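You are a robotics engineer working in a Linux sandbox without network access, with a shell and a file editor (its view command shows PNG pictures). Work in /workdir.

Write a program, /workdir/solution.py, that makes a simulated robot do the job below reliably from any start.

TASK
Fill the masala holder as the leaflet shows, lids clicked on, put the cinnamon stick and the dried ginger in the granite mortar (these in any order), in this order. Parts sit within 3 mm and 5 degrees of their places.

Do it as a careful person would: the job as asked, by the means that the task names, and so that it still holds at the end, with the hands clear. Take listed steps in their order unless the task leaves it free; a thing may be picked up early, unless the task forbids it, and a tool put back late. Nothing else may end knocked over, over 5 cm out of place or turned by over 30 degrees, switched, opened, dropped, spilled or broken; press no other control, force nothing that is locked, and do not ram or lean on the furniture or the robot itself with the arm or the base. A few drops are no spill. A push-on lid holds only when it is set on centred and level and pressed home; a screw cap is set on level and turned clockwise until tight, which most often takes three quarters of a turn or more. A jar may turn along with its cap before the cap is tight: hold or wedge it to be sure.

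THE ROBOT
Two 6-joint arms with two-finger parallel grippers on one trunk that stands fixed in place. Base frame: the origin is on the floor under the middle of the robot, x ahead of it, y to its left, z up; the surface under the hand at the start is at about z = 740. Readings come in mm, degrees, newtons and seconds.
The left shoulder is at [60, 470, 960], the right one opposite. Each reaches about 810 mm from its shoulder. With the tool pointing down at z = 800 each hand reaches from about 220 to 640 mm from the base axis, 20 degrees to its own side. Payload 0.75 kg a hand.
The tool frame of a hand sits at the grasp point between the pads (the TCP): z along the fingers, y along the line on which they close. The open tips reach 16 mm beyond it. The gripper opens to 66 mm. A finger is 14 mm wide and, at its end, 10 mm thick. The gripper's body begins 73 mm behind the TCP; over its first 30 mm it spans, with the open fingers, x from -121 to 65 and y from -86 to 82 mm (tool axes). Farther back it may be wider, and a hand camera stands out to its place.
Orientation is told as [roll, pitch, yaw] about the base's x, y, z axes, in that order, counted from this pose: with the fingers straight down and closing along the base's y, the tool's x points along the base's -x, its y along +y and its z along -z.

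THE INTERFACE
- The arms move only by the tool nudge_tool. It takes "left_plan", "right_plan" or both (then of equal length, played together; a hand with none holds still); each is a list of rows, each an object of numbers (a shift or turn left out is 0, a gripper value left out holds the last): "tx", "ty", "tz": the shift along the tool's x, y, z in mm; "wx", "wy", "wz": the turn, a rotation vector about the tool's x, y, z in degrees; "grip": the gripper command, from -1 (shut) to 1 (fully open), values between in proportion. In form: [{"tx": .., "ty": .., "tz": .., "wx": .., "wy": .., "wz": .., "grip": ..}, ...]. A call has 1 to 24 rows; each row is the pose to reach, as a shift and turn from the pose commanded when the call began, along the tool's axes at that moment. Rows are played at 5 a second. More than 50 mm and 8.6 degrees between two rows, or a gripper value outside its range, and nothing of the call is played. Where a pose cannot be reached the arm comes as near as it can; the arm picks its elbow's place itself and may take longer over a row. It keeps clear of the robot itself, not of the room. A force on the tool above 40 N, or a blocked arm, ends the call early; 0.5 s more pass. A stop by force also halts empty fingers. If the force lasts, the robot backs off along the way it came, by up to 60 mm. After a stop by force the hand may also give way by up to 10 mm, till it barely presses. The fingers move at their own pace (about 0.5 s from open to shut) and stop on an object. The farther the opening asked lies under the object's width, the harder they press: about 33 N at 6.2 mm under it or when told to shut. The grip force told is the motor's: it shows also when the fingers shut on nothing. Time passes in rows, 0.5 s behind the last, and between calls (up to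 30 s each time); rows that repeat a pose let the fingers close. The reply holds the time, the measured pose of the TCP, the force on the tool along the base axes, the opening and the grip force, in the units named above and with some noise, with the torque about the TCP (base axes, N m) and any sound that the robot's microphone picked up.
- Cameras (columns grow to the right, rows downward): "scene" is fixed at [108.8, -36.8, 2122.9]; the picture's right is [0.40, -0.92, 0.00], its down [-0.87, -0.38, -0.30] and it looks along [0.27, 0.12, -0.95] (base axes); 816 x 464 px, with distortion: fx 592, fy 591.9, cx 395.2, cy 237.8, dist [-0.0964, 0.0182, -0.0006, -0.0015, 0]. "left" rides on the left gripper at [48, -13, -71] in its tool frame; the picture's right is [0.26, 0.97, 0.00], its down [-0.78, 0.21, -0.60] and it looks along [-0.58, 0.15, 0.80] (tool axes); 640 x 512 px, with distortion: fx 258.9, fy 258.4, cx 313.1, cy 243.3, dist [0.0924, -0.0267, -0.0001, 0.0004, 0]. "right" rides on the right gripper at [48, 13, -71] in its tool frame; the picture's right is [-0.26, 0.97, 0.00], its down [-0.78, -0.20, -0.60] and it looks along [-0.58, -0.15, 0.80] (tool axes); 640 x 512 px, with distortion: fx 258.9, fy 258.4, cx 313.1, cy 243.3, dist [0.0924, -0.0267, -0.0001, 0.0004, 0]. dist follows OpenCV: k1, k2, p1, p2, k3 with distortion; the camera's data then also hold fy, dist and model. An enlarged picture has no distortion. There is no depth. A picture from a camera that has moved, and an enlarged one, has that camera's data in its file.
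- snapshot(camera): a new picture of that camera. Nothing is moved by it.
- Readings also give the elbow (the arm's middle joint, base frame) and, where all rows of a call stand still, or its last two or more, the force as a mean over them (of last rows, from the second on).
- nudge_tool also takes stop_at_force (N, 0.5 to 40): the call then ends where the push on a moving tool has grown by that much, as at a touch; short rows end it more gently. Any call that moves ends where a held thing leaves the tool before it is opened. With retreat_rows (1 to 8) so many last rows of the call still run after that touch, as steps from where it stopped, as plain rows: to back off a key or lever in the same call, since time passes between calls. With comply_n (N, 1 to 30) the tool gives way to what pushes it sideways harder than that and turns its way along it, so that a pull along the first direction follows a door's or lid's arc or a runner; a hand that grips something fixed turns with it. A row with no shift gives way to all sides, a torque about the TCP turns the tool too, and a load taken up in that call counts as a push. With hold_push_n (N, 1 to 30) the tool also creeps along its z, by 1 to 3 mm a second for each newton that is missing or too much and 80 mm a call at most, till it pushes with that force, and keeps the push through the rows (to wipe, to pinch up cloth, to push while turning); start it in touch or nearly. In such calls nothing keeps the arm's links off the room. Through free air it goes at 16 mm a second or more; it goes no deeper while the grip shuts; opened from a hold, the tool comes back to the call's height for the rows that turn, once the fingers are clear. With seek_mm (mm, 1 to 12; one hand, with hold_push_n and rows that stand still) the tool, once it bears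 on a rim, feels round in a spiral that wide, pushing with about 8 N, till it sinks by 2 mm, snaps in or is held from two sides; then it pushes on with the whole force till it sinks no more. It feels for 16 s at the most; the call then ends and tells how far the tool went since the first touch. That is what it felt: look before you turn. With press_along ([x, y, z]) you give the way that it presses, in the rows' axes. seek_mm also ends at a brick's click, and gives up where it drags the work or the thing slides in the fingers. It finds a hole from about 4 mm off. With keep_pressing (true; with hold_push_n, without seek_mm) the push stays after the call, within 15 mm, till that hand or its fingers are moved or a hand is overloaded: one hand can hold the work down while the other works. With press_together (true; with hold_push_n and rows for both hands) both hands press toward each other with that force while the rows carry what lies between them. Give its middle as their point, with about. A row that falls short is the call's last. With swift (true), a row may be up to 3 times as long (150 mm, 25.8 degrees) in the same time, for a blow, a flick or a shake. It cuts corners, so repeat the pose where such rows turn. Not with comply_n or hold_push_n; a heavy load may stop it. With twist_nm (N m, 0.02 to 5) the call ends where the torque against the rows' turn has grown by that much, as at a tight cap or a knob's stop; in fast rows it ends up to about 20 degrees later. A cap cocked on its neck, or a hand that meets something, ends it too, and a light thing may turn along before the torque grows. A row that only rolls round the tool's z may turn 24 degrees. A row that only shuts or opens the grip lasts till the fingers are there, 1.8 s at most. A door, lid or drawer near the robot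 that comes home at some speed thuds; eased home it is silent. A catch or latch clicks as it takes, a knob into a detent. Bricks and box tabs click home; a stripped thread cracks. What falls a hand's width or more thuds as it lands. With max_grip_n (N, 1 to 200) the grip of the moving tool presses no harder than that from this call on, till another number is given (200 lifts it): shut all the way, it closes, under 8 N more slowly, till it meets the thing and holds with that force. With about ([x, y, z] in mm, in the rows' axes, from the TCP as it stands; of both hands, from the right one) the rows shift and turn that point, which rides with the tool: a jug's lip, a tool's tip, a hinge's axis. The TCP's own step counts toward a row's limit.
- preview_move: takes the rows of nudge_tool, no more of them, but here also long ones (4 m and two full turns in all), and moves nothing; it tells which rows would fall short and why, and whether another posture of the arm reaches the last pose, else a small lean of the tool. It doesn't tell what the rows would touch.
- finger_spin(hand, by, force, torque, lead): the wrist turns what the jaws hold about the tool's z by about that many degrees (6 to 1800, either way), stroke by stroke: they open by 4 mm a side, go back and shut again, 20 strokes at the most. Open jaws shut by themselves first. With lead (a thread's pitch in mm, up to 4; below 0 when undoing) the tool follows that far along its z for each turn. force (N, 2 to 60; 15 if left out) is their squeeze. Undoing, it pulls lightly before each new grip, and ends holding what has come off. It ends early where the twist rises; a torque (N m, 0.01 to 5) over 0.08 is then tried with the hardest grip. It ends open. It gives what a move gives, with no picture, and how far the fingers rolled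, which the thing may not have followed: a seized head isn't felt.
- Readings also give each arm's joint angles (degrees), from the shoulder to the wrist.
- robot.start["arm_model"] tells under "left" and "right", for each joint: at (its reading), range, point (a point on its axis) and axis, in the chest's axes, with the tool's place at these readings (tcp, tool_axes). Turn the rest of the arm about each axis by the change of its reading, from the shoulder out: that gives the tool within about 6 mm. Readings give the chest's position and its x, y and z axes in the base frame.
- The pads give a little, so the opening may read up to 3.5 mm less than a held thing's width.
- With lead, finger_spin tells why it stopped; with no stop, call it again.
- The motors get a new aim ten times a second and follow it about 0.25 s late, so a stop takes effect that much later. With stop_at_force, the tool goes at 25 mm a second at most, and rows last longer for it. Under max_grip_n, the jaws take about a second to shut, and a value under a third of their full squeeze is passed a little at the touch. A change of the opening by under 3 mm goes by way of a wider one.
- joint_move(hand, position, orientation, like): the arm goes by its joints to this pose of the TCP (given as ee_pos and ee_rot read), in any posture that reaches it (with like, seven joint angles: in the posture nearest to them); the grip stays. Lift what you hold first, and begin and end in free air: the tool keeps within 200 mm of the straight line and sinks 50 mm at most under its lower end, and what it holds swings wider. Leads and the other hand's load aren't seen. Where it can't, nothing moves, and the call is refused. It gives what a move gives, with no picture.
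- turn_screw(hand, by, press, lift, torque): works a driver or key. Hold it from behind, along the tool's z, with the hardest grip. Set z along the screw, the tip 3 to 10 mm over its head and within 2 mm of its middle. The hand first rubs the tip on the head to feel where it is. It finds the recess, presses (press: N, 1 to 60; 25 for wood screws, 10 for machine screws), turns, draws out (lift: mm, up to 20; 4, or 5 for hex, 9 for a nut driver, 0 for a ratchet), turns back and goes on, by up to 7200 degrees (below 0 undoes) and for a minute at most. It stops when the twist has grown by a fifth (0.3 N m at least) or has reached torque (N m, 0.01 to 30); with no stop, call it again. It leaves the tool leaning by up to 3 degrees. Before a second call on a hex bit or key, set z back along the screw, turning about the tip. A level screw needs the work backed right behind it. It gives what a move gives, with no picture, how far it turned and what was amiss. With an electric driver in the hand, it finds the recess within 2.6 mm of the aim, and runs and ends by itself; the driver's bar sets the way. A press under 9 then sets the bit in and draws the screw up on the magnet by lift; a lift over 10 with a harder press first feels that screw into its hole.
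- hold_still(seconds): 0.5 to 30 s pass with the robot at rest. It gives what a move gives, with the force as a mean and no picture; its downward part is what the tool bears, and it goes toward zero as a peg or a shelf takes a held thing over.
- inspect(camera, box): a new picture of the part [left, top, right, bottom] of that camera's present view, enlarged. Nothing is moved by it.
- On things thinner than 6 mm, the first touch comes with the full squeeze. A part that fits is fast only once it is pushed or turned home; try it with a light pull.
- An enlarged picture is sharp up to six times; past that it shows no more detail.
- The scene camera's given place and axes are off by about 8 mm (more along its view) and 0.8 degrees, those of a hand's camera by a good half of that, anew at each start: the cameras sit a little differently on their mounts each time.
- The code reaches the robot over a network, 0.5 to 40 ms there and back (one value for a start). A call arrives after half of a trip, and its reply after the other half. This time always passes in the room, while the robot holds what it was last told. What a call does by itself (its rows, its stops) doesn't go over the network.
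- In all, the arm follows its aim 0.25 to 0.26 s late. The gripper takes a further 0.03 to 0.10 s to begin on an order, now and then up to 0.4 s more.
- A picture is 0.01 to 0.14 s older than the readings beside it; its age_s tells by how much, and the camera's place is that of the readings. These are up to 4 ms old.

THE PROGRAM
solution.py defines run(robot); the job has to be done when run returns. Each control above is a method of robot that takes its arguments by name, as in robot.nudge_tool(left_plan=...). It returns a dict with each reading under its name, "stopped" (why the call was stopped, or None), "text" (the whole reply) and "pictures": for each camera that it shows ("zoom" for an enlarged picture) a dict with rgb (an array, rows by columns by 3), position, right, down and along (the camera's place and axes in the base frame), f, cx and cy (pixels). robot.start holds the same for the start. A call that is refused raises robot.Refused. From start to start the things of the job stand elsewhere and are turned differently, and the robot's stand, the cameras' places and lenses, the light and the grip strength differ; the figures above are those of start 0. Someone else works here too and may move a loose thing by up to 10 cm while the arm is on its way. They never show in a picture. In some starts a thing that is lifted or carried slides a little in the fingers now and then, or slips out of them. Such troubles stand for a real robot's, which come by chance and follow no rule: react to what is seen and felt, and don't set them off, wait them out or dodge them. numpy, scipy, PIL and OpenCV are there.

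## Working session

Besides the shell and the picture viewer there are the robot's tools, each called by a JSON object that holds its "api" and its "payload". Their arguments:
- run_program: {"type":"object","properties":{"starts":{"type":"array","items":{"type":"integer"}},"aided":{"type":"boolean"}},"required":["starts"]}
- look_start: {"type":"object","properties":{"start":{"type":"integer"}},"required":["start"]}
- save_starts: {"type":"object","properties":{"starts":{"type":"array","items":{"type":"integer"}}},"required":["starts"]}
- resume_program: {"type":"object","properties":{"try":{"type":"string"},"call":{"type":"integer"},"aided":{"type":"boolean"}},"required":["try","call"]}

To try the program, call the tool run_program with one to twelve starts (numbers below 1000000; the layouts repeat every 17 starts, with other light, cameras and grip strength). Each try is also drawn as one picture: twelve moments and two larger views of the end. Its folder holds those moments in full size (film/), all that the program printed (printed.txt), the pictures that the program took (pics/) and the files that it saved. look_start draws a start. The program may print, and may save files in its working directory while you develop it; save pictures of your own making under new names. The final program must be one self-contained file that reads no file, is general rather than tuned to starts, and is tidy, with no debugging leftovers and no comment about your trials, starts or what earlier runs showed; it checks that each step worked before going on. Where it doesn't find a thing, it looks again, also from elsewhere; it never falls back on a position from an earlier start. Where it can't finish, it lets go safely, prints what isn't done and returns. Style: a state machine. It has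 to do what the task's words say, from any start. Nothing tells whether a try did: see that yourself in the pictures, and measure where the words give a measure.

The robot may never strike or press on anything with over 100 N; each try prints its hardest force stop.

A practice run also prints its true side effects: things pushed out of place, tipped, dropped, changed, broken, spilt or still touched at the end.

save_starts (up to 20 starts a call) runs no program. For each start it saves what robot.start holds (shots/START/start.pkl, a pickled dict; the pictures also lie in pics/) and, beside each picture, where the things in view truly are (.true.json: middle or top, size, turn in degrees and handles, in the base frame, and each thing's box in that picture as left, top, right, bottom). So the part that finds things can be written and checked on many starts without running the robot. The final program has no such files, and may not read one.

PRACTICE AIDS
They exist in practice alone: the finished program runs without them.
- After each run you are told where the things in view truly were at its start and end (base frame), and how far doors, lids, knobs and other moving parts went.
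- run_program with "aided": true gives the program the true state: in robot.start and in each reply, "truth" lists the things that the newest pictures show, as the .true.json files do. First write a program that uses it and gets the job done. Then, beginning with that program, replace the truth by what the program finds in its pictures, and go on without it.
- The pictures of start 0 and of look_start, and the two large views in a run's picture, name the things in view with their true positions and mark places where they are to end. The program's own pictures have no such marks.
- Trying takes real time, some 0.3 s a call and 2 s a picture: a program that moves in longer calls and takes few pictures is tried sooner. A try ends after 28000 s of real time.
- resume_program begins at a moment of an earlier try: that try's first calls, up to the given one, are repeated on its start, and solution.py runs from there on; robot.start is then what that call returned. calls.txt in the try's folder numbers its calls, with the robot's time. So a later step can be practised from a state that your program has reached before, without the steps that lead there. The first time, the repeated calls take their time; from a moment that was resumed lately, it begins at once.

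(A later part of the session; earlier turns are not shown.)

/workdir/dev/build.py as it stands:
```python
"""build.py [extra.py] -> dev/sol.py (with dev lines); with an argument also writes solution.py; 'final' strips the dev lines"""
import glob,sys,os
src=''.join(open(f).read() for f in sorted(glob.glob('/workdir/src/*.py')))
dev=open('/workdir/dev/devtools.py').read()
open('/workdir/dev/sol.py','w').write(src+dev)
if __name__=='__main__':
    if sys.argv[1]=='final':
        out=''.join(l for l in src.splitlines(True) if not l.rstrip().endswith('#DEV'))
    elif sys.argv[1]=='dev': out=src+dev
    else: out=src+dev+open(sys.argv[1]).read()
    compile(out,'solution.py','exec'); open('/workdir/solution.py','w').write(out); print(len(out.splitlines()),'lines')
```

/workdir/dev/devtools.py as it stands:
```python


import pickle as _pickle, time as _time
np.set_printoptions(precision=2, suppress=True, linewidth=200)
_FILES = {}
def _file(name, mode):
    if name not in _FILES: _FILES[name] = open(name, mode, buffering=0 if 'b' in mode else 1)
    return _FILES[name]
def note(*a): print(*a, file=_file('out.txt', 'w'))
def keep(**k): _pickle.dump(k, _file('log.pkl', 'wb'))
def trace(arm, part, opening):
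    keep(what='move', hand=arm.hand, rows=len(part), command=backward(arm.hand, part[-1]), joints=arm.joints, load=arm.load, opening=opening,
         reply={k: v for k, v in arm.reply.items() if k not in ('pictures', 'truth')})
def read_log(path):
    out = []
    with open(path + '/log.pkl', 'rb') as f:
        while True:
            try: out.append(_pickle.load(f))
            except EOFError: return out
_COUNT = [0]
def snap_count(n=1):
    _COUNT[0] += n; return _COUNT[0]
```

```bash
cd /workdir; cat src/50_plan.py
```

```text
# ---------------------------------------------------------------- planning grasps and ways

WIDE_OPEN = 66.0
HOLDER_GYRATION = 130.0


def box_points(low, high, spacing=18):
    axes = [np.linspace(a, b, int(np.ceil((b - a) / spacing)) + 1) for a, b in zip(low, high)]
    points = np.array(list(itertools.product(*axes)))
    return points[((points == low) | (points == high)).any(1)]


HAND_BODY = np.vstack([box_points((-32, -86, -110), (36, 82, -70), 23), box_points((30, -26, -103), (65, 26, -84)),
                       box_points((-121, -30, -140), (-40, 30, -82), 30), box_points((-45, -45, -230), (45, 45, -110), 45)])


def finger_points(opening):
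    return np.array([(x * (6.5 + 0.3 * back), side * (opening / 2 + y * max(9, 4 + 0.45 * back)), 16 - back)
                     for back in (0, 8, 16, 24, 34, 44, 56, 70) for x in (-1, 0, 1) for y in (0, 1) for side in (-1, 1)])


class Terrain:
    """What is in the hand's way, as upright columns: each has a place, half sizes, a ring, a radius and a top."""

    def __init__(self, world, things):
        self.world = world
        columns = [(world.holder, (170, 105), 0, 0, HOLDER_TOP - 7), (flat(0, 0, 0), (172, 700), 0, 0, 850)]
        columns += [(post, (0, 0), 0, 5, BOARD_TOP + 12) for post in world.posts]
        for thing in things:
            length, width, height = thing.kind.size
            ring = 40 if thing.name == "mortar" else 0
            top = apply(thing.pose, thing.kind.footprint() + UP * height)[:, 2].max()
            columns.append((thing.pose @ pose(UP * height / 2), ((length - width) / 2, 0), ring,
                            width / 2 - ring + height / 2 * np.sin(lean_of(thing.pose)) * thing.kind.round, top))
        places, *rest = zip(*columns)
        self.centres = np.array([where[:2, 3] for where in places])
        self.cos, self.sin = np.array([rot_z(yaw_of(where))[:2, 0] for where in places]).T
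        self.halves, self.rings, self.radii, self.tops = map(np.array, rest)

    def clearance(self, points, but_holder=False):
        """How far the nearest of these points is from the nearest obstacle, beside it or above it."""
        cells = np.round((points[:, :2] - np.array(AREA)[:, 0]) / CELL).astype(int)
        cells = np.clip(cells, 0, np.array(self.world.clutter.shape) - 1)
        gap = min((points[:, 2] - self.world.clutter[cells[:, 0], cells[:, 1]]).min(),
                  self.world.board[1, 3] + 710 - points[:, 1].max(), 60)
        low = points[points[:, 2] < self.tops.max() + gap]
        if len(low):
            x, y = (low[:, None, :2] - self.centres).transpose(2, 0, 1)
            along = np.maximum(np.abs(x * self.cos + y * self.sin) - self.halves[:, 0], 0)
            across = np.maximum(np.abs(y * self.cos - x * self.sin) - self.halves[:, 1], 0)
            beside = np.abs(np.hypot(along, across) - self.rings) - self.radii
            gap = min(gap, np.maximum(beside, low[:, 2:] - self.tops)[:, int(but_holder):].min())
        return gap

    def hand_clearance(self, tool, fingers):
        body = apply(tool, HAND_BODY)
        body[:, 2] -= 5
        return min(self.clearance(np.vstack([body, apply(tool, fingers)])), body[:, 2].min() - BOARD_TOP)


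@dataclass
class Grip:
    """How a kind is held: the point between the pads, the height of the fingertips, the width there and the opening.

    A thing that is hard to reach may be held higher up, by the fingertips alone; spare tells by how much.
    """
    point: tuple
    tips: float
    width: float
    opening: float
    spare: float = 0.0

    def poses(self, is_round):
        """The tool's poses in the thing's frame, each with how much less sure it is than the plain one."""
        holds = [(tilt, 0, 0) for tilt in TILTS if tilt <= 48 and (tilt >= 0 or not is_round)]
        holds += [(tilt, self.spare, short) for tilt in TILTS for short in (0, 5) if self.spare and tilt >= 30 + 2 * short]
        x, y, z = self.point
        for (tilt, rise, short), side, azimuth in itertools.product(holds, sorted({y, -y}), [0] if is_round else [0, np.pi]):
            rotation = aimed(azimuth, tilt * DEG)
            depth = 16 - (z - self.tips - rise / 2 - 6 * abs(np.sin(tilt * DEG))) / np.cos(tilt * DEG)
            position = (x - short * np.cos(azimuth), side, z + rise / 2) - depth * rotation[:, 2]
            yield pose(position, rotation), (tilt / 25) ** 2 + 3 * (rise > 0) + short


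TILTS = (-30, -20, -10, 0, 8, 16, 24, 30, 35, 39, 42, 45, 48, 52, 56, 60)
GRIPS = {
    "tin": Grip((0, 0, 35), 18, 44, 64, 16),
    "lid": Grip((0, 0, 8), 0.5, 52, 66, 4),
    "mortar": Grip((0, 39.7, 45), 35, 12, 26),
    "pestle": Grip((-3, 0, 14.5), 8.5, 28, 42),
    "scoop": Grip((-22, 0, 14), 8.5, 26, 42),
    "cinnamon": Grip((0, 0, 7.5), 1, 14.5, 32, 3),
    "ginger": Grip((0, 0, 8), 1, 17, 34, 3),
}
UNTURNED = [np.eye(4)]
SPINS = [flat(0, 0, 0, angle) for angle in np.arange(0, 360, 10) * DEG]
TIPPED = [spin @ pose(5 * UP, rot_y(12 * DEG)) for spin in SPINS]
HOVER = 70.0


def strain(arm, tool):
    """How awkward a tool pose, and the hover above it, are for the arm; infinite where it can't take them."""
    joints = arm.model.rough_joints(tool)
    room = joint_room(joints)
    if room > 0:
        room = min(room, joint_room(arm.model.rough_joints(shifted(tool, HOVER * UP))))
    return (10 / (room / DEG + 3)) ** 2 + (joints[3] / 1.2) ** 2 + (joints[5] / 2) ** 2 if room > 0 else np.inf


def bearing_of(arm, point):
    x, y, _ = point - shoulder(arm.hand)
    return np.arctan2(y, x)


@dataclass
class Way:
    """One way for an arm to hold a thing at a place; where is the thing's pose, turned to suit it if it may be."""
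    effort: float
    arm: Arm
    grasp: np.ndarray
    doubt: float
    where: np.ndarray


def ways(arms, kind_name, where, spins, terrain, opening):
    """For each arm and each grasp, the easiest way to hold a thing at this pose."""
    fingers, found = finger_points(opening), []
    turned = [(where @ spin, 15 * lean_of(spin)) for spin in spins]
    for arm, (grasp, doubt) in itertools.product(arms, GRIPS[kind_name].poses(KINDS[kind_name].round)):
        best = Way(np.inf, arm, grasp, doubt, where)
        bearing = rot_z(bearing_of(arm, where[:3, 3]))[:, 0]
        limit = -0.3 if doubt > 2.5 and len(spins) > 1 else 0.8
        facing = [(strain(arm, each @ grasp) + extra, each) for each, extra in turned if (each @ grasp)[:3, 0] @ bearing < limit]
        for effort, each in sorted(facing, key=lambda each: each[0]):
            if effort >= best.effort:
                break
            clearance = terrain.hand_clearance(each @ grasp, fingers) if terrain else np.inf
            effort += (8 / (clearance + 1)) ** 2 if clearance > 2 else np.inf
            if effort < best.effort:
                best.effort, best.where = effort, each
        found.append(best)
    return found


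def least(options):
    return min(way.effort + way.doubt for way in options)


@dataclass(eq=False)
class Seat:
    """Where a thing is to end, in the holder's frame, and how far it slides in to get there."""
    title: str
    name: str
    pose: np.ndarray
    depth: float

    @property
    def kind_name(self):
        return "tin" if self.name in SPICES else self.name

    def thing(self, holder):
        return Thing(self.name, holder @ self.pose)


STAGES = [
    [Seat(f"{spice} tin in its well", spice, flat(*WELLS[spice], -12), 12) for spice in SPICES],
    [Seat(f"lid on the {spice} tin", "lid", flat(*WELLS[spice], 29.5), 10.5) for spice in SPICES],
    [Seat("mortar in its recess", "mortar", flat(*MORTAR_RECESS, -12), 12)],
    [Seat("pestle in its slot", "pestle", flat(*PESTLE_SLOT, -12), 9)],
    [Seat("scoop in its slot", "scoop", flat(*SCOOP_SLOT, -12), 11)],
    [Seat(f"{name} in the mortar", name, flat(*MORTAR_RECESS, 20), 0) for name in ("cinnamon", "ginger")],
]
SEATS = list(itertools.chain(*STAGES))


@dataclass
class Move:
    """One pick and one setting down; with no seat, the thing is only set down at a handier spot."""
    effort: float
    arm: Arm
    thing: Thing
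    grasp: np.ndarray
    start: np.ndarray
    end: np.ndarray
    seat: Seat
    holder: np.ndarray

    @property
    def grip_point(self):
        x, y, z = GRIPS[self.thing.kind_name].point
        return np.array([x, np.copysign(y, self.grasp[1, 3]), z])


@dataclass
class Pull:
    """The shut fingers dip into a hollow of the holder at one pose and draw it along to the other."""
    arm: Arm
    start: np.ndarray
    end: np.ndarray
    holder: np.ndarray


def easiest(moves):
    return min((move for move in moves if move and move.effort < np.inf), key=lambda move: move.effort, default=None)


class Planner:
    """Chooses the next move from what is known of the world."""

    def __init__(self, arms, world, done):
        self.arms, self.world = arms, world
        self.placed = [seat.thing(world.holder) for seat in done if seat.depth]
        self.left = [seat for seat in SEATS if seat not in done]
        self.due = next((due for due in ([seat for seat in stage if seat not in done] for stage in STAGES) if due), [])

    def terrain(self, *without, more=()):
        return Terrain(self.world, [thing for thing in (*self.world.things, *self.placed, *more) if thing not in without])

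    def filled_by_then(self, thing):
        """What else may have been put into the holder when this thing's turn comes."""
        last = max(index for index, stage in enumerate(STAGES) if thing.name in [seat.name for seat in stage])
        return [seat.thing(self.world.holder) for seat in itertools.chain(*STAGES[:last + 1]) if seat.depth and seat in self.left]

    def picks(self, thing, terrain, where=None, spins=SPINS):
        return ways(self.arms, thing.kind_name, thing.pose if where is None else where,
                    spins if thing.kind.round else UNTURNED, terrain, GRIPS[thing.kind_name].opening)

    def settings(self, seat, terrain):
        spins = SPINS if KINDS[seat.kind_name].round or not seat.depth else UNTURNED
        return ways(self.arms, seat.kind_name, self.world.holder @ seat.pose, spins, terrain, GRIPS[seat.kind_name].width + 6)

    def joined(self, thing, picks, settings, seat):
        return easiest(Move(pick.effort + put.effort + pick.doubt, pick.arm, thing, pick.grasp, pick.where, put.where,
                            seat, self.world.holder) for pick, put in zip(picks, settings))

    def free_spots(self, thing, unwanted):
        """Poses on the board, between the two arms, at which the thing would stand well clear of all else."""
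        terrain, spots = self.terrain(thing), []
        half_length, half_width = np.array(BOARD_SIZE) / 2 - thing.kind.size[0] / 2 - 8
        for x, y in itertools.product(np.linspace(-half_length, half_length, 38), np.linspace(-half_width, half_width, 15)):
            where = self.world.board @ flat(x, y, 0)
            gap = terrain.clearance(where[None, :3, 3]) - thing.kind.size[0] / 2
            if gap > 10 and not unwanted(where):
                spots.append((abs(where[1, 3]) / 20 + where[0, 3] / 20 - min(gap, 25), where))
        chosen = []
        for _, where in sorted(spots, key=lambda each: each[0]):
            if len(chosen) < 12 and all(apart(where, other) > 50 for other in chosen):
                chosen.append(where)
        yaws = [0] if thing.kind.round else np.arange(0, 360, 30) * DEG
        return [where @ flat(0, 0, 0, yaw) for where in chosen for yaw in yaws]

    def aside(self, thing, seat=None, unwanted=lambda where: False):
        """The move to a free spot from which the thing will be easiest to take to its seat; the effort is of both."""
        picks = self.picks(thing, self.terrain(thing))
        if least(picks) == np.inf:
            return None
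        steep = min(picks, key=lambda way: way.effort + way.doubt).grasp[2, 0] < -0.65 and thing.kind.round
        seat = seat or next(seat for seat in self.left + SEATS if seat.name == thing.name)
        settings = self.settings(seat, self.terrain(*self.world.things))
        terrain, moves = self.terrain(thing, more=self.filled_by_then(thing)), []
        for spot in self.free_spots(thing, unwanted):
            there = self.picks(thing, terrain, spot)
            first = self.joined(thing, picks, self.picks(thing, terrain, spot, SPINS + TIPPED) if steep else there, None)
            second = self.joined(thing, there, settings, seat)
            if first:
                first.effort += 3 + (second.effort if second else 100)
                moves.append(first)
        return easiest(moves)

    def delivery(self, things, seat):
        """The move of one of these things to the seat, or toward it where that is much easier."""
        settings = self.settings(seat, self.terrain(*things))
        picks = {thing: self.picks(thing, self.terrain(thing)) for thing in things}
        direct = easiest(self.joined(thing, picks[thing], settings, seat) for thing in things)
        if least(settings) == np.inf or direct and direct.effort < 7:
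            return direct
        detour = self.aside(min(things, key=lambda each: least(picks[each])), seat)
        return easiest([direct, detour if detour and detour.effort < 100 else None])

    def unblocking(self, thing):
        """The move that takes away a neighbour which hampers the grasp of this thing."""
        hampered = least(self.picks(thing, self.terrain(thing)))
        near = sorted((other for other in self.world.things if other is not thing and apart(other.pose, thing.pose) < 170),
                      key=lambda other: apart(other.pose, thing.pose))
        for count, other in enumerate(near * int(hampered > 10), 1):
            if least(self.picks(thing, self.terrain(thing, *near[:count]))) < hampered - 8:
                move = self.aside(other, unwanted=lambda where: apart(where, thing.pose) < 150)
                if move:
                    return move
        return None

    def urgent(self, thing):
        """Whether a thing lies on the holder, or so close behind it that the filled holder would be in the way."""
        if not within(self.world.holder, HOLDER_SIZE, thing.pose[:3, 3], -130):
            return False
        now, then = (least(self.picks(thing, self.terrain(*self.world.things, more=more)))
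                     for more in ((), self.filled_by_then(thing)))
        return within(self.world.holder, HOLDER_SIZE, thing.pose[:3, 3]) or then > now + 4

    def room_for(self, pull):
        """A move that takes a thing out of the holder's way, or None."""
        def crowds(where):
            return within(pull.holder, HOLDER_SIZE, where[:3, 3], -55)

        things = [thing for thing in self.world.things if crowds(thing.pose) and thing.name != "pestle"]
        return next(filter(None, (self.aside(thing, unwanted=crowds) for thing in things)), None)

    def next_move(self):
        """Urgent things go first; then the seats that are hardest to reach, since the nearer ones would screen them."""
        seats = sorted(self.due, key=lambda seat: -least(self.settings(seat, None)))
        for thing in filter(self.urgent, self.world.things):
            seat = next((seat for seat in seats if seat.name == thing.name), None)
            move = self.unblocking(thing) or seat and self.delivery([thing], seat) or self.aside(thing)
            if move:
                return move
        hampered = []
        for seat in seats:
            things = self.world.named(seat.name)
            move = things and self.delivery(things, seat)
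            if move and least(self.picks(move.thing, self.terrain(move.thing))) < 10:
                return move
            hampered.append((things, move or None))
        for things, _ in hampered:
            for move in filter(None, map(self.unblocking, things)):
                return move
        return easiest(move for _, move in hampered)

    def awkwardness(self, holder):
        """How far beyond comfort the seats that are left would lie with the holder at this pose."""
        world, total = copy.copy(self.world), 0.0
        world.holder = holder
        for seat in (seat for seat in self.left if seat.depth):
            terrain = Terrain(world, [other.thing(holder) for other in SEATS[:SEATS.index(seat)] if other.name != "lid"])
            where, efforts = holder @ seat.pose, []
            for arm in self.arms:
                spin = flat(0, 0, 0, (bearing_of(arm, where[:3, 3]) - yaw_of(where)) * KINDS[seat.kind_name].round)
                efforts.append(least(ways([arm], seat.kind_name, where, [spin], terrain if seat.name in ("pestle", "scoop") else None,
                                          GRIPS[seat.kind_name].width + 6)))
            total += np.clip(min(efforts) - 8, 0, 30) + min(*efforts, 8) / 8
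        return total

    def pull(self):
        """A pull that brings the seats within easy reach and leaves the holder near its first place; or None."""
        world, terrain = self.world, Terrain(self.world, [])
        best, chosen = self.awkwardness(world.holder) - 5, None
        edge = rectangle(np.zeros(3), *HOLDER_SIZE, spacing=12).points - 18 * UP
        hollows = [(seat.pose[:3, 3] * [1, 1, 0], 35.5 if seat.name == "mortar" else 23.5)
                   for seat in self.left if seat.kind_name in ("tin", "mortar") and best > 4]
        for (centre, radius), angle in itertools.product(hollows, np.arange(0, 360, 12) * DEG):
            way, holder, length = rot_z(angle)[:, 0], world.holder, 0
            while length < 57 and way @ holder[:3, :3] @ centre > 0:
                ahead = dragged(holder, centre, way * 3)
                if (apart(ahead, world.first_holder) > 41 or abs(yaw_of(inverse(world.first_holder) @ ahead)) > 20 * DEG
                        or terrain.clearance(apply(ahead, edge), but_holder=True) < 15):
                    break
                holder, length = ahead, length + 3
            if length > 8 and (score := self.awkwardness(holder)) < best:
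                if dip := self.dip(apply(world.holder, centre), way, radius, length):
                    best, chosen = score, Pull(*dip, holder)
        return chosen

    def dip(self, centre, way, radius, length):
        """The easiest arm and its two poses for a pull by this length with the fingers in the hollow at this centre."""
        options, terrain = [(np.inf, None)], self.terrain()
        for arm, tilt in itertools.product(self.arms, (0, 10, 20)):
            rotation = aimed(bearing_of(arm, centre), tilt * DEG)
            start = pose(centre - 11 * UP - 16 * rotation[:, 2], rotation)
            end = shifted(start, way * (length + radius - np.abs(way @ rotation[:, :2]) @ (6.8, 7)))
            if all(terrain.hand_clearance(shifted(tool, 11 * UP), finger_points(0)) > 3 for tool in (start, end)):
                options.append((strain(arm, start) + strain(arm, end) + tilt / 10, (arm, start, end)))
        return min(options, key=lambda each: each[0])[1]


def dragged(holder, point, shift):
    """Where the holder slides to when a point of it is drawn a little way."""
    lever = holder[:3, :3] @ point
    swing = np.cross(lever, shift)[2] / (HOLDER_GYRATION ** 2 + lever @ lever)
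    return pose(holder[:3, 3] + shift - swing * np.cross(UP, lever), rot_z(swing) @ holder[:3, :3])


def route(arm, goal, terrain, held=None, margin=14):
    """Legs of tool poses that lead up, across and down to a goal, no higher than need be.

    held is the thing in the hand, with its pose in the tool's frame; it is kept as level as it is at both ends.
    """
    start = arm.tool
    first, last = arm.model.joints(start), arm.model.joints(goal)
    parts = np.linspace(0, 1, 3 + int(np.abs(last - first)[:3].max() / (1.5 * DEG) + np.abs(last - first).max() / (8 * DEG)))
    across = [arm.model.tool(first + part * (last - first)) for part in parts]
    points = finger_points(WIDE_OPEN if held is None else arm.opening)
    for part, where in zip(parts, across):
        where[2, 3] = start[2, 3] + part * (goal[2, 3] - start[2, 3])
        if held is not None:
            upward = unit(start[2, :3] + part * (goal[2, :3] - start[2, :3]))
            where[:3, :3] = turn(np.cross(where[:3, :3] @ upward, UP)) @ where[:3, :3]
    if held is not None:
        points = np.vstack([points, apply(held.pose, np.vstack([held.kind.footprint() * part for part in (0, 0.5, 1)]))])

    def clear(where):
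        low = apply(where, points)
        return min(terrain.hand_clearance(where, points), (low[:, 2] - terrain.world.surface(low)).min()) > margin

    height = 0.0
    for where in across:
        while not clear(shifted(where, UP * max(height - where[2, 3], 0))) and height < 1100:
            height = max(height, where[2, 3]) + 4
    across = [shifted(where, UP * max(height - where[2, 3], 0)) for where in across]
    legs = [[between(start, across[0], part) for part in np.linspace(0, 1, 6)], across,
            [between(across[-1], goal, part) for part in np.linspace(0, 1, 6)]]
    return [leg for leg in legs if np.abs(as_step(inverse(leg[0]) @ leg[-1]) / spread(1, 0.5)).max() > 1]
```

```bash
cd /workdir; rm -f /tmp/worlds.pkl; python dev/build.py dev; cat dev/t_plan.py; time ./py dev/t_plan.py 3 8 2>&1 | tail -50
```

```text
2049 lines
from tops import *
import time,sys,os,copy
class FakeArm:
    def __init__(s,h): s.hand=h; s.model=Calibration(h,np.eye(4)); s.side=SIDES[h]
if os.path.exists('/tmp/worlds.pkl'): W=pickle.load(open('/tmp/worlds.pkl','rb'))
else:
    W={}
    for s in range(17):
        top,T=top_of(s); w=World(); w.take_in(top); w.update([]); w.top=None; W[s]=w
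    pickle.dump(W,open('/tmp/worlds.pkl','wb'))
arms=[FakeArm(h) for h in SIDES]
def simulate(w):
    w.first_holder=w.holder; done=[]; out=[]
    for _ in range(40):
        P=Planner(arms,w,done)
        if not P.due: break
        pull=P.pull() if not done else None
        m=P.room_for(pull) if pull else P.next_move()
        if pull and not m:
            out.append('PULL %s %s -> %s awk %.0f>%.0f'%(pull.arm.hand,(pull.end-pull.start)[:2,3].round(),(as_step(inverse(w.holder)@pull.holder)/spread(1,1))[[0,1,5]].round(),P.awkwardness(w.holder),P.awkwardness(pull.holder))); w.holder=pull.holder; continue
        if m is None:
            out.append('NONE:'+','.join(x.name+' %.1f'%least(P.settings(x,P.terrain())) for x in P.due)+str([(t.pose[:3,3].round().tolist(),float(least(P.picks(t,P.terrain(t))))) for t in w.things if t.name in [x.name for x in P.due]])); done+=P.due; w.things=[t for t in w.things if t.name not in [x.name for x in P.due]]; continue
        tilt=np.arcsin(-m.grasp[2,0])/DEG
        out.append('%s%s %s%.0f/%.0f'%('' if m.seat else '>',m.thing.name[:3],m.arm.hand[0].upper(),tilt,m.effort))
        m.thing.pose=m.end if m.seat else levelled(m.end,746)
        if m.seat: done.append(m.seat); w.things.remove(m.thing)
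    return out
if __name__=='__main__':
  for s in map(int,sys.argv[1:]):
    t0=time.time(); out=simulate(copy.deepcopy(W[s]))
    print(s,'%.0fs'%(time.time()-t0),'|'.join(out),flush=True)
3 19s >lid L52/17|pep L39/6|car L24/3|tea R35/7|clo L8/1|lid L39/5|lid L16/3|>lid L0/6|lid R16/2|lid L8/2|mor R30/4|pes R8/5|sco R0/4|cin L0/2|gin L0/3
8 28s car L39/5|clo L24/3|>pep L0/5|pep R24/2|>tea L60/29|tea R8/1|lid L35/4|lid L24/2|>lid L8/6|lid R16/2|>lid L8/5|lid R8/2|mor R16/1|pes R0/5|sco R0/5|>gin R8/7|gin L0/3|cin L0/3
real	1m47.863s
user	1m42.342s
sys	0m5.564s
```

```bash
cd /workdir; cat src/30_survey.py
```

```text
# ---------------------------------------------------------------- the survey from above

AREA = ((205.0, 835.0), (-595.0, 665.0))
GRAIN = 0.7


def zoom_boxes(scene):
    """Boxes of the scene picture whose enlargements cover the work area."""
    (x0, x1), (y0, y1) = AREA
    grid = np.stack(np.meshgrid(np.arange(x0, x1 + 1, 10), np.arange(y0, y1 + 1, 10), BOARD_TOP), -1)
    pixels = scene.project(grid.reshape(-1, 3))
    pixels = pixels[scene.inside(pixels, 0)]
    width = 16 * round(scene.focal[0] * 0.42 / 16)
    size = np.array([width, width * 9 // 16])
    limit = np.array(scene.rgb.shape[1::-1]) - size

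    def corners(values, length):
        count = int(np.ceil(np.ptp(values) / (length - 8)))
        return np.linspace(values.min(), values.max() - length, count)

    boxes = []
    for top in corners(pixels[:, 1], size[1]):
        band = pixels[(pixels[:, 1] >= top) & (pixels[:, 1] <= top + size[1])]
        for left in corners(band[:, 0], size[0]):
            corner = np.clip([left, top], 0, limit).astype(int)
            boxes.append([int(value) for value in (*corner, *(corner + size))])
    return boxes


def stitch(tiles):
    """Join pictures that were taken from one point into one that looks straight down from there."""
    (x0, x1), (y0, y1) = AREA
    size = (round((y1 - y0) / GRAIN), round((x1 - x0) / GRAIN))
    eye = tiles[0].camera[:3, 3]
    camera = pose(eye, [[0, -1, 0], [-1, 0, 0], [0, 0, -1]])
    focal, centre = (eye[2] - BOARD_TOP) / GRAIN, ((y1 - eye[1]) / GRAIN, (x1 - eye[0]) / GRAIN)
    rgb = np.zeros((size[1], size[0], 3), np.uint8)
    lens = np.array([[focal, 0, centre[0]], [0, focal, centre[1]], [0, 0, 1]])
    for tile in tiles:
        tile_lens = np.array([[tile.focal[0], 0, tile.centre[0]], [0, tile.focal[1], tile.centre[1]], [0, 0, 1]])
        warp = lens @ camera[:3, :3].T @ tile.camera[:3, :3] @ np.linalg.inv(tile_lens)
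        straight = cv2.undistort(tile.rgb, tile_lens, tile.distortion) if tile.distortion.any() else tile.rgb
        cv2.warpPerspective(straight, warp, size, rgb, cv2.INTER_LINEAR, cv2.BORDER_TRANSPARENT)
    return Picture(rgb, (focal, focal), centre, camera)


def scan(top, outline, height, yaws, shrink):
    """Slide a level outline over the top view; gives the best score and its yaw at each cell."""
    maps = top.edge_maps(shrink)
    origin = top.ground(np.array(top.rgb.shape[1::-1]) / 2, height)
    pad = int(np.linalg.norm(outline.points, axis=1).max() * 1.15 / GRAIN / shrink) + 2
    padded = np.pad(maps, ((0, 0), (pad, pad), (pad, pad))).astype(np.uint16)
    rows, columns = maps.shape[1:]
    best, best_yaw = np.zeros((rows, columns), np.uint16), np.zeros((rows, columns), np.float32)
    for yaw in yaws:
        pixels, normals = draw(top, outline.moved(inverse(top.camera) @ flat(*origin, yaw)))
        cells = np.round((pixels - top.project(origin)) / shrink).astype(int) + pad
        total = np.zeros_like(best)
        for (column, row), index in zip(cells, direction_bins(normals)):
            total += padded[index, row:row + rows, column:column + columns]
        best_yaw[total > best] = yaw
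        np.maximum(best, total, out=best)
    return best / np.float32(255 * len(outline.points)), best_yaw


def likely_poses(top, outline, height, yaws, shrink, count, gap, weights=1):
    """The poses at which a level outline scores best, at least gap apart."""
    scores, best_yaw = scan(top, outline, height, yaws, shrink)
    scores *= weights
    for _ in range(count):
        row, column = np.unravel_index(scores.argmax(), scores.shape)
        pixel = (np.array([column, row]) + 0.5) * shrink - 0.5
        yield flat(*top.ground(pixel, height), best_yaw[row, column])
        cv2.circle(scores, (int(column), int(row)), int(gap / GRAIN / shrink), 0, -1)


BOARD_OUTLINE = rectangle(np.zeros(3), *BOARD_SIZE, (0.4, -0.9, -0.2), 12)
WANTED = {"mortar": 1, "tin": 4, "lid": 4, "pestle": 1, "scoop": 1, "cinnamon": 1, "ginger": 1}
CELL = 2.0


def levelled(where, height):
    return flat(where[0, 3], where[1, 3], height, yaw_of(where))


def within(where, size, points, inset=0.0):
    return (np.abs(apply(inverse(where), points)[..., :2]) < np.array(size) / 2 - inset).all(-1)


def teak_tone(picture, holder):
    """The colour of the holder's bare wood; other colours are judged against it."""
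    pixels = picture.project(apply(holder, patch((0, 12, 0), 320, 4)))
    return np.median(tone(picture.sample(pixels[picture.inside(pixels)])), 0)


class World:
    """What the scene camera knows: the board, the holder, the loose things and what else is in the way."""

    def __init__(self):
        self.correction = self.holder = self.first_holder = self.board = self.clutter = self.top = self.teak = None
        self.things, self.placed, self.posts = [], [], []

    def named(self, name):
        return [thing for thing in self.things if thing.name == name]

    def take_in(self, top):
        """Take in a new top view of the scene camera; tells whether the holder is in it."""
        self.top = top
        if self.correction is not None:
            top.camera = self.correction @ top.camera
        if not self.find_holder():
            return False
        self.teak = teak_tone(top, self.holder)
        if self.board is None:
            self.first_holder = self.holder
            self.find_board()
        return True

    def update(self, done):
        """Find the loose things. Gives those of the filled seats that do not show their thing; it is looked for, too."""
        self.placed = [seat.thing(self.holder) for seat in done]
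        lidded = [seat.pose[0, 3] for seat in done if seat.name == "lid"]
        doubted = [seat for seat in done if not (seat.kind_name == "tin" and seat.pose[0, 3] in lidded or self.shows(seat))]
        former, self.things = self.things, []
        for kind_name in WANTED:
            self.find_things(kind_name, [seat.name for seat in done if seat not in doubted], former)
        if self.clutter is None:
            self.find_clutter()
            self.posts = [pestle.pose @ flat(x, y, 0) for pestle in self.named("pestle") for x in (-25, 25) for y in (-19, 19)]
        return doubted

    def add_from(self, top, teak, names, done):
        """Look for things of these names in a top view of a hand's camera."""
        self.top, self.teak, known = top, teak, list(self.things)
        for kind_name in {Thing(name, None).kind_name for name in names}:
            self.find_things(kind_name, [each.name for each in done + known], [])
        for thing in self.things[len(known):]:
            thing.seen_by_hand = True

    def shows(self, seat):
        """Whether a seat's thing is seen in it; a spice in the mortar is told by its colour."""
        where = self.holder @ seat.pose
        if seat.depth:
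            thing, sure = self.examine(seat.kind_name, where, seated=True)
            note('      shows', seat.title, thing.name, '%.2f' % sure, (inverse(where) @ thing.pose)[:2, 3]) if sure < 0.3 or apart(thing.pose, where) > 3 else 0  #DEV
            return sure > 0 and thing.name == seat.name and apart(thing.pose, where) < 7
        inside = patch((0, 0, 0), 64, 64)
        colours = self.tones(apply(where, inside[np.linalg.norm(inside, axis=1) < 32])) - self.teak
        look, vary = np.array(LOOKS[seat.name])[:, 1:3]
        note('      shows', seat.title, (np.abs(colours[:, 1:] - look) < 0.1 + vary).all(1).sum())  #DEV
        return (np.abs(colours[:, 1:] - look) < 0.1 + vary).all(1).sum() > 130

    def tones(self, points):
        return tone(self.top.sample(self.top.project(points)))

    def find_holder(self):
        top, first = self.top, self.correction is None
        sigma = spread((10, 10, 25), (0.8, 0.8, 3)) if first else spread((10, 10, 0.01), (0.001, 0.001, 3))
        for guess in itertools.chain([] if first else [self.holder],
                                     likely_poses(top, HOLDER_OUTLINE[::4], HOLDER_TOP, np.arange(0, 360, 2) * DEG, 4, 4, 30)):
            fit = fit_outline(top, HOLDER_OUTLINE.moved, guess, guess, sigma, reaches=(8, 6, 4, 3, 2, 2))
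            if fit.support > 0.45:
                break
        else:
            return False
        if first:
            eye, normal = top.camera[:3, 3], fit.pose[:3, 2]
            upright = pose(eye) @ pose(rotation=turn(np.cross(normal, UP))) @ pose(-eye)
            self.correction = shifted(upright, UP * (HOLDER_TOP - (upright @ fit.pose)[2, 3]))
            top.camera, fit.pose = self.correction @ top.camera, self.correction @ fit.pose
        self.holder = levelled(fit.pose, HOLDER_TOP)
        return True

    def find_board(self):
        guesses = likely_poses(self.top, BOARD_OUTLINE, BOARD_TOP, np.arange(-115, -65, 0.6) * DEG, 4, 6, 5)
        fits = [fit_outline(self.top, BOARD_OUTLINE.moved, guess, guess, spread((10, 10, 0.01), (0.001, 0.001, 1)),
                            reaches=(14, 8, 4, 3)) for guess in guesses]
        self.board = max(fits, key=lambda fit: fit.strength).pose

    def surface(self, points):
        """The height of what lies under these points: table, board or holder."""
        heights = np.where(within(self.board, BOARD_SIZE, points), BOARD_TOP, TABLE_TOP)
        return np.where(within(self.holder, HOLDER_SIZE, points), HOLDER_TOP, heights)

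    def rest(self, kind, where):
        """Move a thing along the camera's line of sight until it rests on what is under it."""
        sight = self.top.camera[:3, 3] - where[:3, 3]
        on_tin = shifted(where, sight * (HOLDER_TOP + 34 - where[2, 3]) / sight[2])
        if kind is KINDS["lid"] and any(thing.kind_name == "tin" and apart(thing.pose, on_tin) < 18 for thing in self.placed):
            return on_tin
        for _ in range(2):
            if lean_of(where) < 4 * DEG:
                rise = self.surface(where[:3, 3]) - where[2, 3]
            else:
                underside = apply(where, kind.footprint(2))
                rise = (self.surface(underside) - underside[:, 2]).max()
            where = shifted(where, sight * rise / sight[2])
        return where

    def leanings(self, where):
        """The ways in which a round thing may lean where it stands, as turns about the world's axes."""
        local = apply(inverse(self.board), where[:3, 3])
        turns = [np.zeros(3)]
        for axis in (0, 1):
            if -8 < abs(local[axis]) - BOARD_SIZE[axis] / 2 < 38:
                turns.append(np.cross(UP, self.board[:3, axis]) * np.sign(local[axis]) * 11 * DEG)
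        return turns

    def examine(self, kind_name, guess, seated=False):
        """Fit a thing of this kind near the guess; gives it with a measure of how sure that is (0 if not at all)."""
        kind = KINDS[kind_name]
        outline_at = outliner(kind.shape, self.top)
        guess = guess if seated else self.rest(kind, guess)
        frame = pose(apply(guess, UP * kind.pivot))
        if kind.round:
            turns = self.leanings(guess)
            sigma = spread((3, 3, 0.01), (5, 5, 0.001) if len(turns) > 1 else 0.001)
        else:
            turns, sigma = [np.zeros(3), np.pi * UP], spread((3, 3, 0.01), (0.001, 0.001, 6))
        fit = max((fit_outline(self.top, outline_at, frame @ pose(rotation=turn(swing)) @ inverse(frame) @ guess, frame,
                               sigma, reaches=(5, 3, 2, 2)) for swing in turns), key=lambda each: each.strength)
        where = fit.pose if seated else self.rest(kind, fit.pose)
        face = self.tones(apply(where, kind.face))
        look = np.r_[np.median(face, 0) - self.teak, face[:, 0].std()]
        unlike, name = min((np.linalg.norm((look - LOOKS[name][0]) / LOOKS[name][1]), name)
                           for name in (SPICES if kind_name == "tin" else [kind_name]))
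        plausible = fit.support > kind.least_support and unlike < 5
        return Thing(name, where), plausible * fit.support / (1 + (unlike / 4) ** 2)

    def taken(self, thing, others):
        """Whether a thing's middle lies, in the picture, on one of the other things; a lid may lie on a tin."""
        pixel = self.top.project(thing.pivot()[:3, 3])
        for other in others:
            if thing.name == "lid" and other.kind_name == "tin" and other in self.placed:
                continue
            local = apply(inverse(other.pose), self.top.ground(pixel, other.pivot()[2, 3]))[:2] / other.kind.size[:2]
            if (np.hypot(*local) if other.kind.round else np.abs(local).max()) < 0.5:
                return True
        return False

    def likeness(self, name):
        """For each cell of half the top view's size, how much it looks like this thing's face (0..1)."""
        tones = tone(self.top.smooth)
        mean = cv2.blur(tones, (11, 11))
        uneven = np.sqrt(np.maximum(cv2.blur(tones[..., 0] ** 2, (11, 11)) - mean[..., 0] ** 2, 0))
        look = np.dstack([mean - self.teak, uneven])[1::2, 1::2]
        return 1 / (1 + (((look - LOOKS[name][0]) / LOOKS[name][1]) ** 2).sum(-1) / 40)

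    def find_things(self, kind_name, known, former):
        """Add the things of a kind, but for the known names; they are first looked for where they were before."""
        kind = KINDS[kind_name]
        wanted = WANTED[kind_name] - sum(Thing(name, None).kind_name == kind_name for name in known)
        former = [thing for thing in former if thing.kind_name == kind_name]

        def choose(sightings):
            chosen = []
            for thing, sure in sorted(sightings, key=lambda each: -each[1]):
                twin = kind_name == "tin" and thing.name in known + [other.name for other in chosen]
                if sure and len(chosen) < wanted and not twin and not self.taken(thing, self.things + chosen + self.placed):
                    chosen.append(thing)
            return chosen

        sightings = [self.examine(kind_name, levelled(thing.pose, thing.pose[2, 3]) if not kind.round else
                                  pose(thing.pivot()[:3, 3] - UP * kind.pivot))
                     for thing in former]
        if len(choose([each for each in sightings if each[1] > 0.4])) < wanted:
            template = kind.shape.outline(UP * 1e5).moved(pose(-UP * kind.pivot))
            template = template[::1 + len(template.points) // 60]
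            yaws = [0] if kind.round else np.arange(0, 360, 7.5) * DEG
            weights = 1 if kind.round else self.likeness(kind_name)
            guesses = likely_poses(self.top, template, BOARD_TOP + kind.pivot, yaws, 2, 18, 14, weights)
            sightings += [self.examine(kind_name, shifted(guess, -UP * kind.pivot)) for guess in guesses]
        self.things += choose(sightings + [(thing, 0.01) for thing in former if thing.seen_by_hand])

    def grid(self):
        (x0, x1), (y0, y1) = AREA
        return np.stack(np.broadcast_arrays(np.arange(x0, x1, CELL)[:, None], np.arange(y0, y1, CELL), TABLE_TOP), -1)

    def find_clutter(self):
        """Whatever stands behind the board, such as the leaflet, is taken to rise steeply from its foot."""
        grid = self.grid()
        tones = self.tones(grid) - self.teak
        behind = apply(inverse(self.board), grid)[..., 1] > BOARD_SIZE[1] / 2 + 20
        odd = behind & ~within(self.holder, HOLDER_SIZE, grid, -12) & ((tones[..., 1] < -0.35) | (np.abs(tones[..., 2]) > 0.45))
        for thing in self.things:
            odd &= np.linalg.norm(grid - self.top.ground(self.top.project(thing.pivot()[:3, 3]), TABLE_TOP), axis=-1) > 30
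        odd = ndimage.binary_opening(np.pad(odd, 20, "edge"), iterations=2)
        odd = ndimage.binary_fill_holes(ndimage.binary_closing(np.pad(odd, 20, "edge"), iterations=12))[20:-20, 20:-20]
        depth = ndimage.distance_transform_edt(odd)[20:-20, 20:-20] * CELL
        self.clutter = np.where(depth > 0, TABLE_TOP + np.minimum(15 + 3 * depth, 270), 0)
```

{"api": "run_program", "payload": {"starts": [3,8]}}

```text
start 3: the program crashed; ended at 640 s after 511 calls; force stops 0; side effects: none; picture: runs/015_start3/film.png
truly, at the start (base frame, mm): teak masala holder middle [497.0, 18.0, 756.0], turned -90.0 degrees; clove tin middle [371.0, 235.0, 772.0], turned 60.0 degrees; cardamom tin middle [333.0, 70.0, 772.0], turned 66.0 degrees; pepper tin middle [360.0, 386.0, 772.0], turned -15.0 degrees; tea leaf tin middle [355.0, 155.0, 772.0], turned -95.0 degrees; granite mortar middle [477.0, -334.0, 773.0], turned -130.0 degrees; granite pestle middle [570.0, -262.0, 760.0], turned -90.0 degrees; wooden scoop middle [328.0, -285.0, 755.0], turned -68.0 degrees; steel tin lid middle [724.0, 267.0, 747.0], turned -129.0 degrees; steel tin lid middle [519.0, 447.0, 752.0], turned -17.0 degrees; steel tin lid middle [682.0, 92.0, 751.0], turned 22.0 degrees; steel tin lid middle [562.0, 257.0, 753.0], turned 125.0 degrees; cinnamon stick middle [382.0, 312.0, 754.0], turned -164.0 degrees; dried ginger middle [306.0, 272.0, 754.0], turned -140.0 degrees; cream work board middle [482.0, 18.0, 745.0], turned -90.0 degrees
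truly, at the end (base frame, mm): teak masala holder middle [497.0, 19.0, 756.0], turned -90.0 degrees; clove tin middle [563.0, 139.0, 780.0], turned 58.0 degrees; cardamom tin middle [563.0, 59.0, 780.0], turned 114.0 degrees; pepper tin middle [563.0, -22.0, 780.0], turned 54.0 degrees; tea leaf tin middle [562.0, -102.0, 780.0], turned -94.0 degrees; granite mortar middle [454.0, 105.0, 789.0], turned -172.0 degrees; granite pestle middle [570.0, -262.0, 760.0], turned -90.0 degrees; wooden scoop middle [328.0, -285.0, 755.0], turned -69.0 degrees; steel tin lid middle [563.0, -22.0, 803.0], turned -160.0 degrees; steel tin lid middle [562.0, -102.0, 803.0], turned -81.0 degrees; steel tin lid middle [563.0, 139.0, 803.0], turned -26.0 degrees; steel tin lid middle [563.0, 59.0, 803.0], turned 134.0 degrees; cinnamon stick middle [382.0, 312.0, 754.0], turned -164.0 degrees; dried ginger middle [306.0, 272.0, 754.0], turned -140.0 degrees
Traceback (most recent call last):
  File "solution.py", line 2027, in run
    Job(robot).run()
    ~~~~~~~~~~~~~~^^
  File "solution.py", line 1654, in run
    state = state()
  File "solution.py", line 1765, in search
    self.world.add_from(stitch([arm.picture()]), arm.teak, self.missing(), self.done)
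    ~~~~~~~~~~~~~~~~~~~^^^^^^^^^^^^^^^^^^^^^^^^^^^^^^^^^^^^^^^^^^^^^^^^^^^^^^^^^^^^^^
  File "solution.py", line 693, in add_from
    self.find_things(kind_name, [each.name for each in done + known], [])
    ~~~~~~~~~~~~~~~~^^^^^^^^^^^^^^^^^^^^^^^^^^^^^^^^^^^^^^^^^^^^^^^^^^^^^
  File "solution.py", line 829, in find_things
    sightings += [self.examine(kind_name, shifted(guess, -UP * kind.pivot)) for guess in guesses]
                                                                                         ^^^^^^^
  File "solution.py", line 625, in likely_poses
    scores, best_yaw = scan(top, outline, height, yaws, shrink)
                       ~~~~^^^^^^^^^^^^^^^^^^^^^^^^^^^^^^^^^^^^
  File "solution.py", line 617, in scan
    total += padded[index, row:row + rows, column:column + columns]
ValueError: operands could not be broadcast together with shapes (450,900) (0,900) (450,900)

start 8: the program ran to its end; ended at 284 s after 259 calls; force stops 0; side effects: none; picture: runs/015_start8/film.png
truly, at the start (base frame, mm): teak masala holder middle [507.0, -44.0, 756.0], turned -90.0 degrees; clove tin middle [318.0, 127.0, 772.0], turned 178.0 degrees; cardamom tin middle [538.0, 458.0, 766.0], turned -74.0 degrees; pepper tin middle [436.0, 388.0, 770.0], turned 169.0 degrees; tea leaf tin middle [694.0, 76.0, 769.0], turned -119.0 degrees; granite mortar middle [475.0, -339.0, 773.0], turned -160.0 degrees; granite pestle middle [581.0, -324.0, 760.0], turned -90.0 degrees; wooden scoop middle [355.0, -227.0, 755.0], turned 113.0 degrees; steel tin lid middle [513.0, 289.0, 753.0], turned -9.0 degrees; steel tin lid middle [489.0, 189.0, 753.0], turned 137.0 degrees; steel tin lid middle [655.0, 331.0, 753.0], turned 54.0 degrees; steel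 tin lid middle [662.0, 190.0, 753.0], turned -102.0 degrees; cinnamon stick middle [377.0, 191.0, 754.0], turned -138.0 degrees; dried ginger middle [364.0, -66.0, 754.0], turned 20.0 degrees; cream work board middle [492.0, -44.0, 745.0], turned -90.0 degrees
truly, at the end (base frame, mm): teak masala holder middle [507.0, -44.0, 756.0], turned -90.0 degrees; clove tin middle [572.0, 77.0, 780.0], turned -121.0 degrees; cardamom tin middle [572.0, -4.0, 780.0], turned -24.0 degrees; pepper tin middle [572.0, -83.0, 780.0], turned 99.0 degrees; tea leaf tin middle [694.0, 76.0, 769.0], turned -119.0 degrees; granite mortar middle [475.0, -339.0, 773.0], turned -160.0 degrees; granite pestle middle [581.0, -324.0, 760.0], turned -90.0 degrees; wooden scoop middle [355.0, -227.0, 755.0], turned 113.0 degrees; steel tin lid middle [513.0, 289.0, 753.0], turned -9.0 degrees; steel tin lid middle [489.0, 189.0, 753.0], turned 137.0 degrees; steel tin lid middle [655.0, 331.0, 753.0], turned 54.0 degrees; steel tin lid middle [662.0, 190.0, 753.0], turned -102.0 degrees; cinnamon stick middle [377.0, 191.0, 754.0], turned -138.0 degrees; dried ginger middle [364.0, -66.0, 754.0], turned 20.0 degrees
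Setback: no way is seen to get the tea tin in its well
Setback: no way is seen to get the tea tin in its well
Setback: no way is seen to get the tea tin in its well
Setback: no way is seen to get the tea tin in its well
Setback: no way is seen to get the tea tin in its well
Setback: no way is seen to get the tea tin in its well
Setback: no way is seen to get the tea tin in its well
Setback: no way is seen to get the tea tin in its well
Not done: tea tin in its well
Not done: lid on the clove tin
Not done: lid on the cardamom tin
Not done: lid on the pepper tin
Not done: lid on the tea tin
Not done: mortar in its recess
Not done: pestle in its slot
Not done: scoop in its slot
Not done: cinnamon in the mortar
Not done: ginger in the mortar
```

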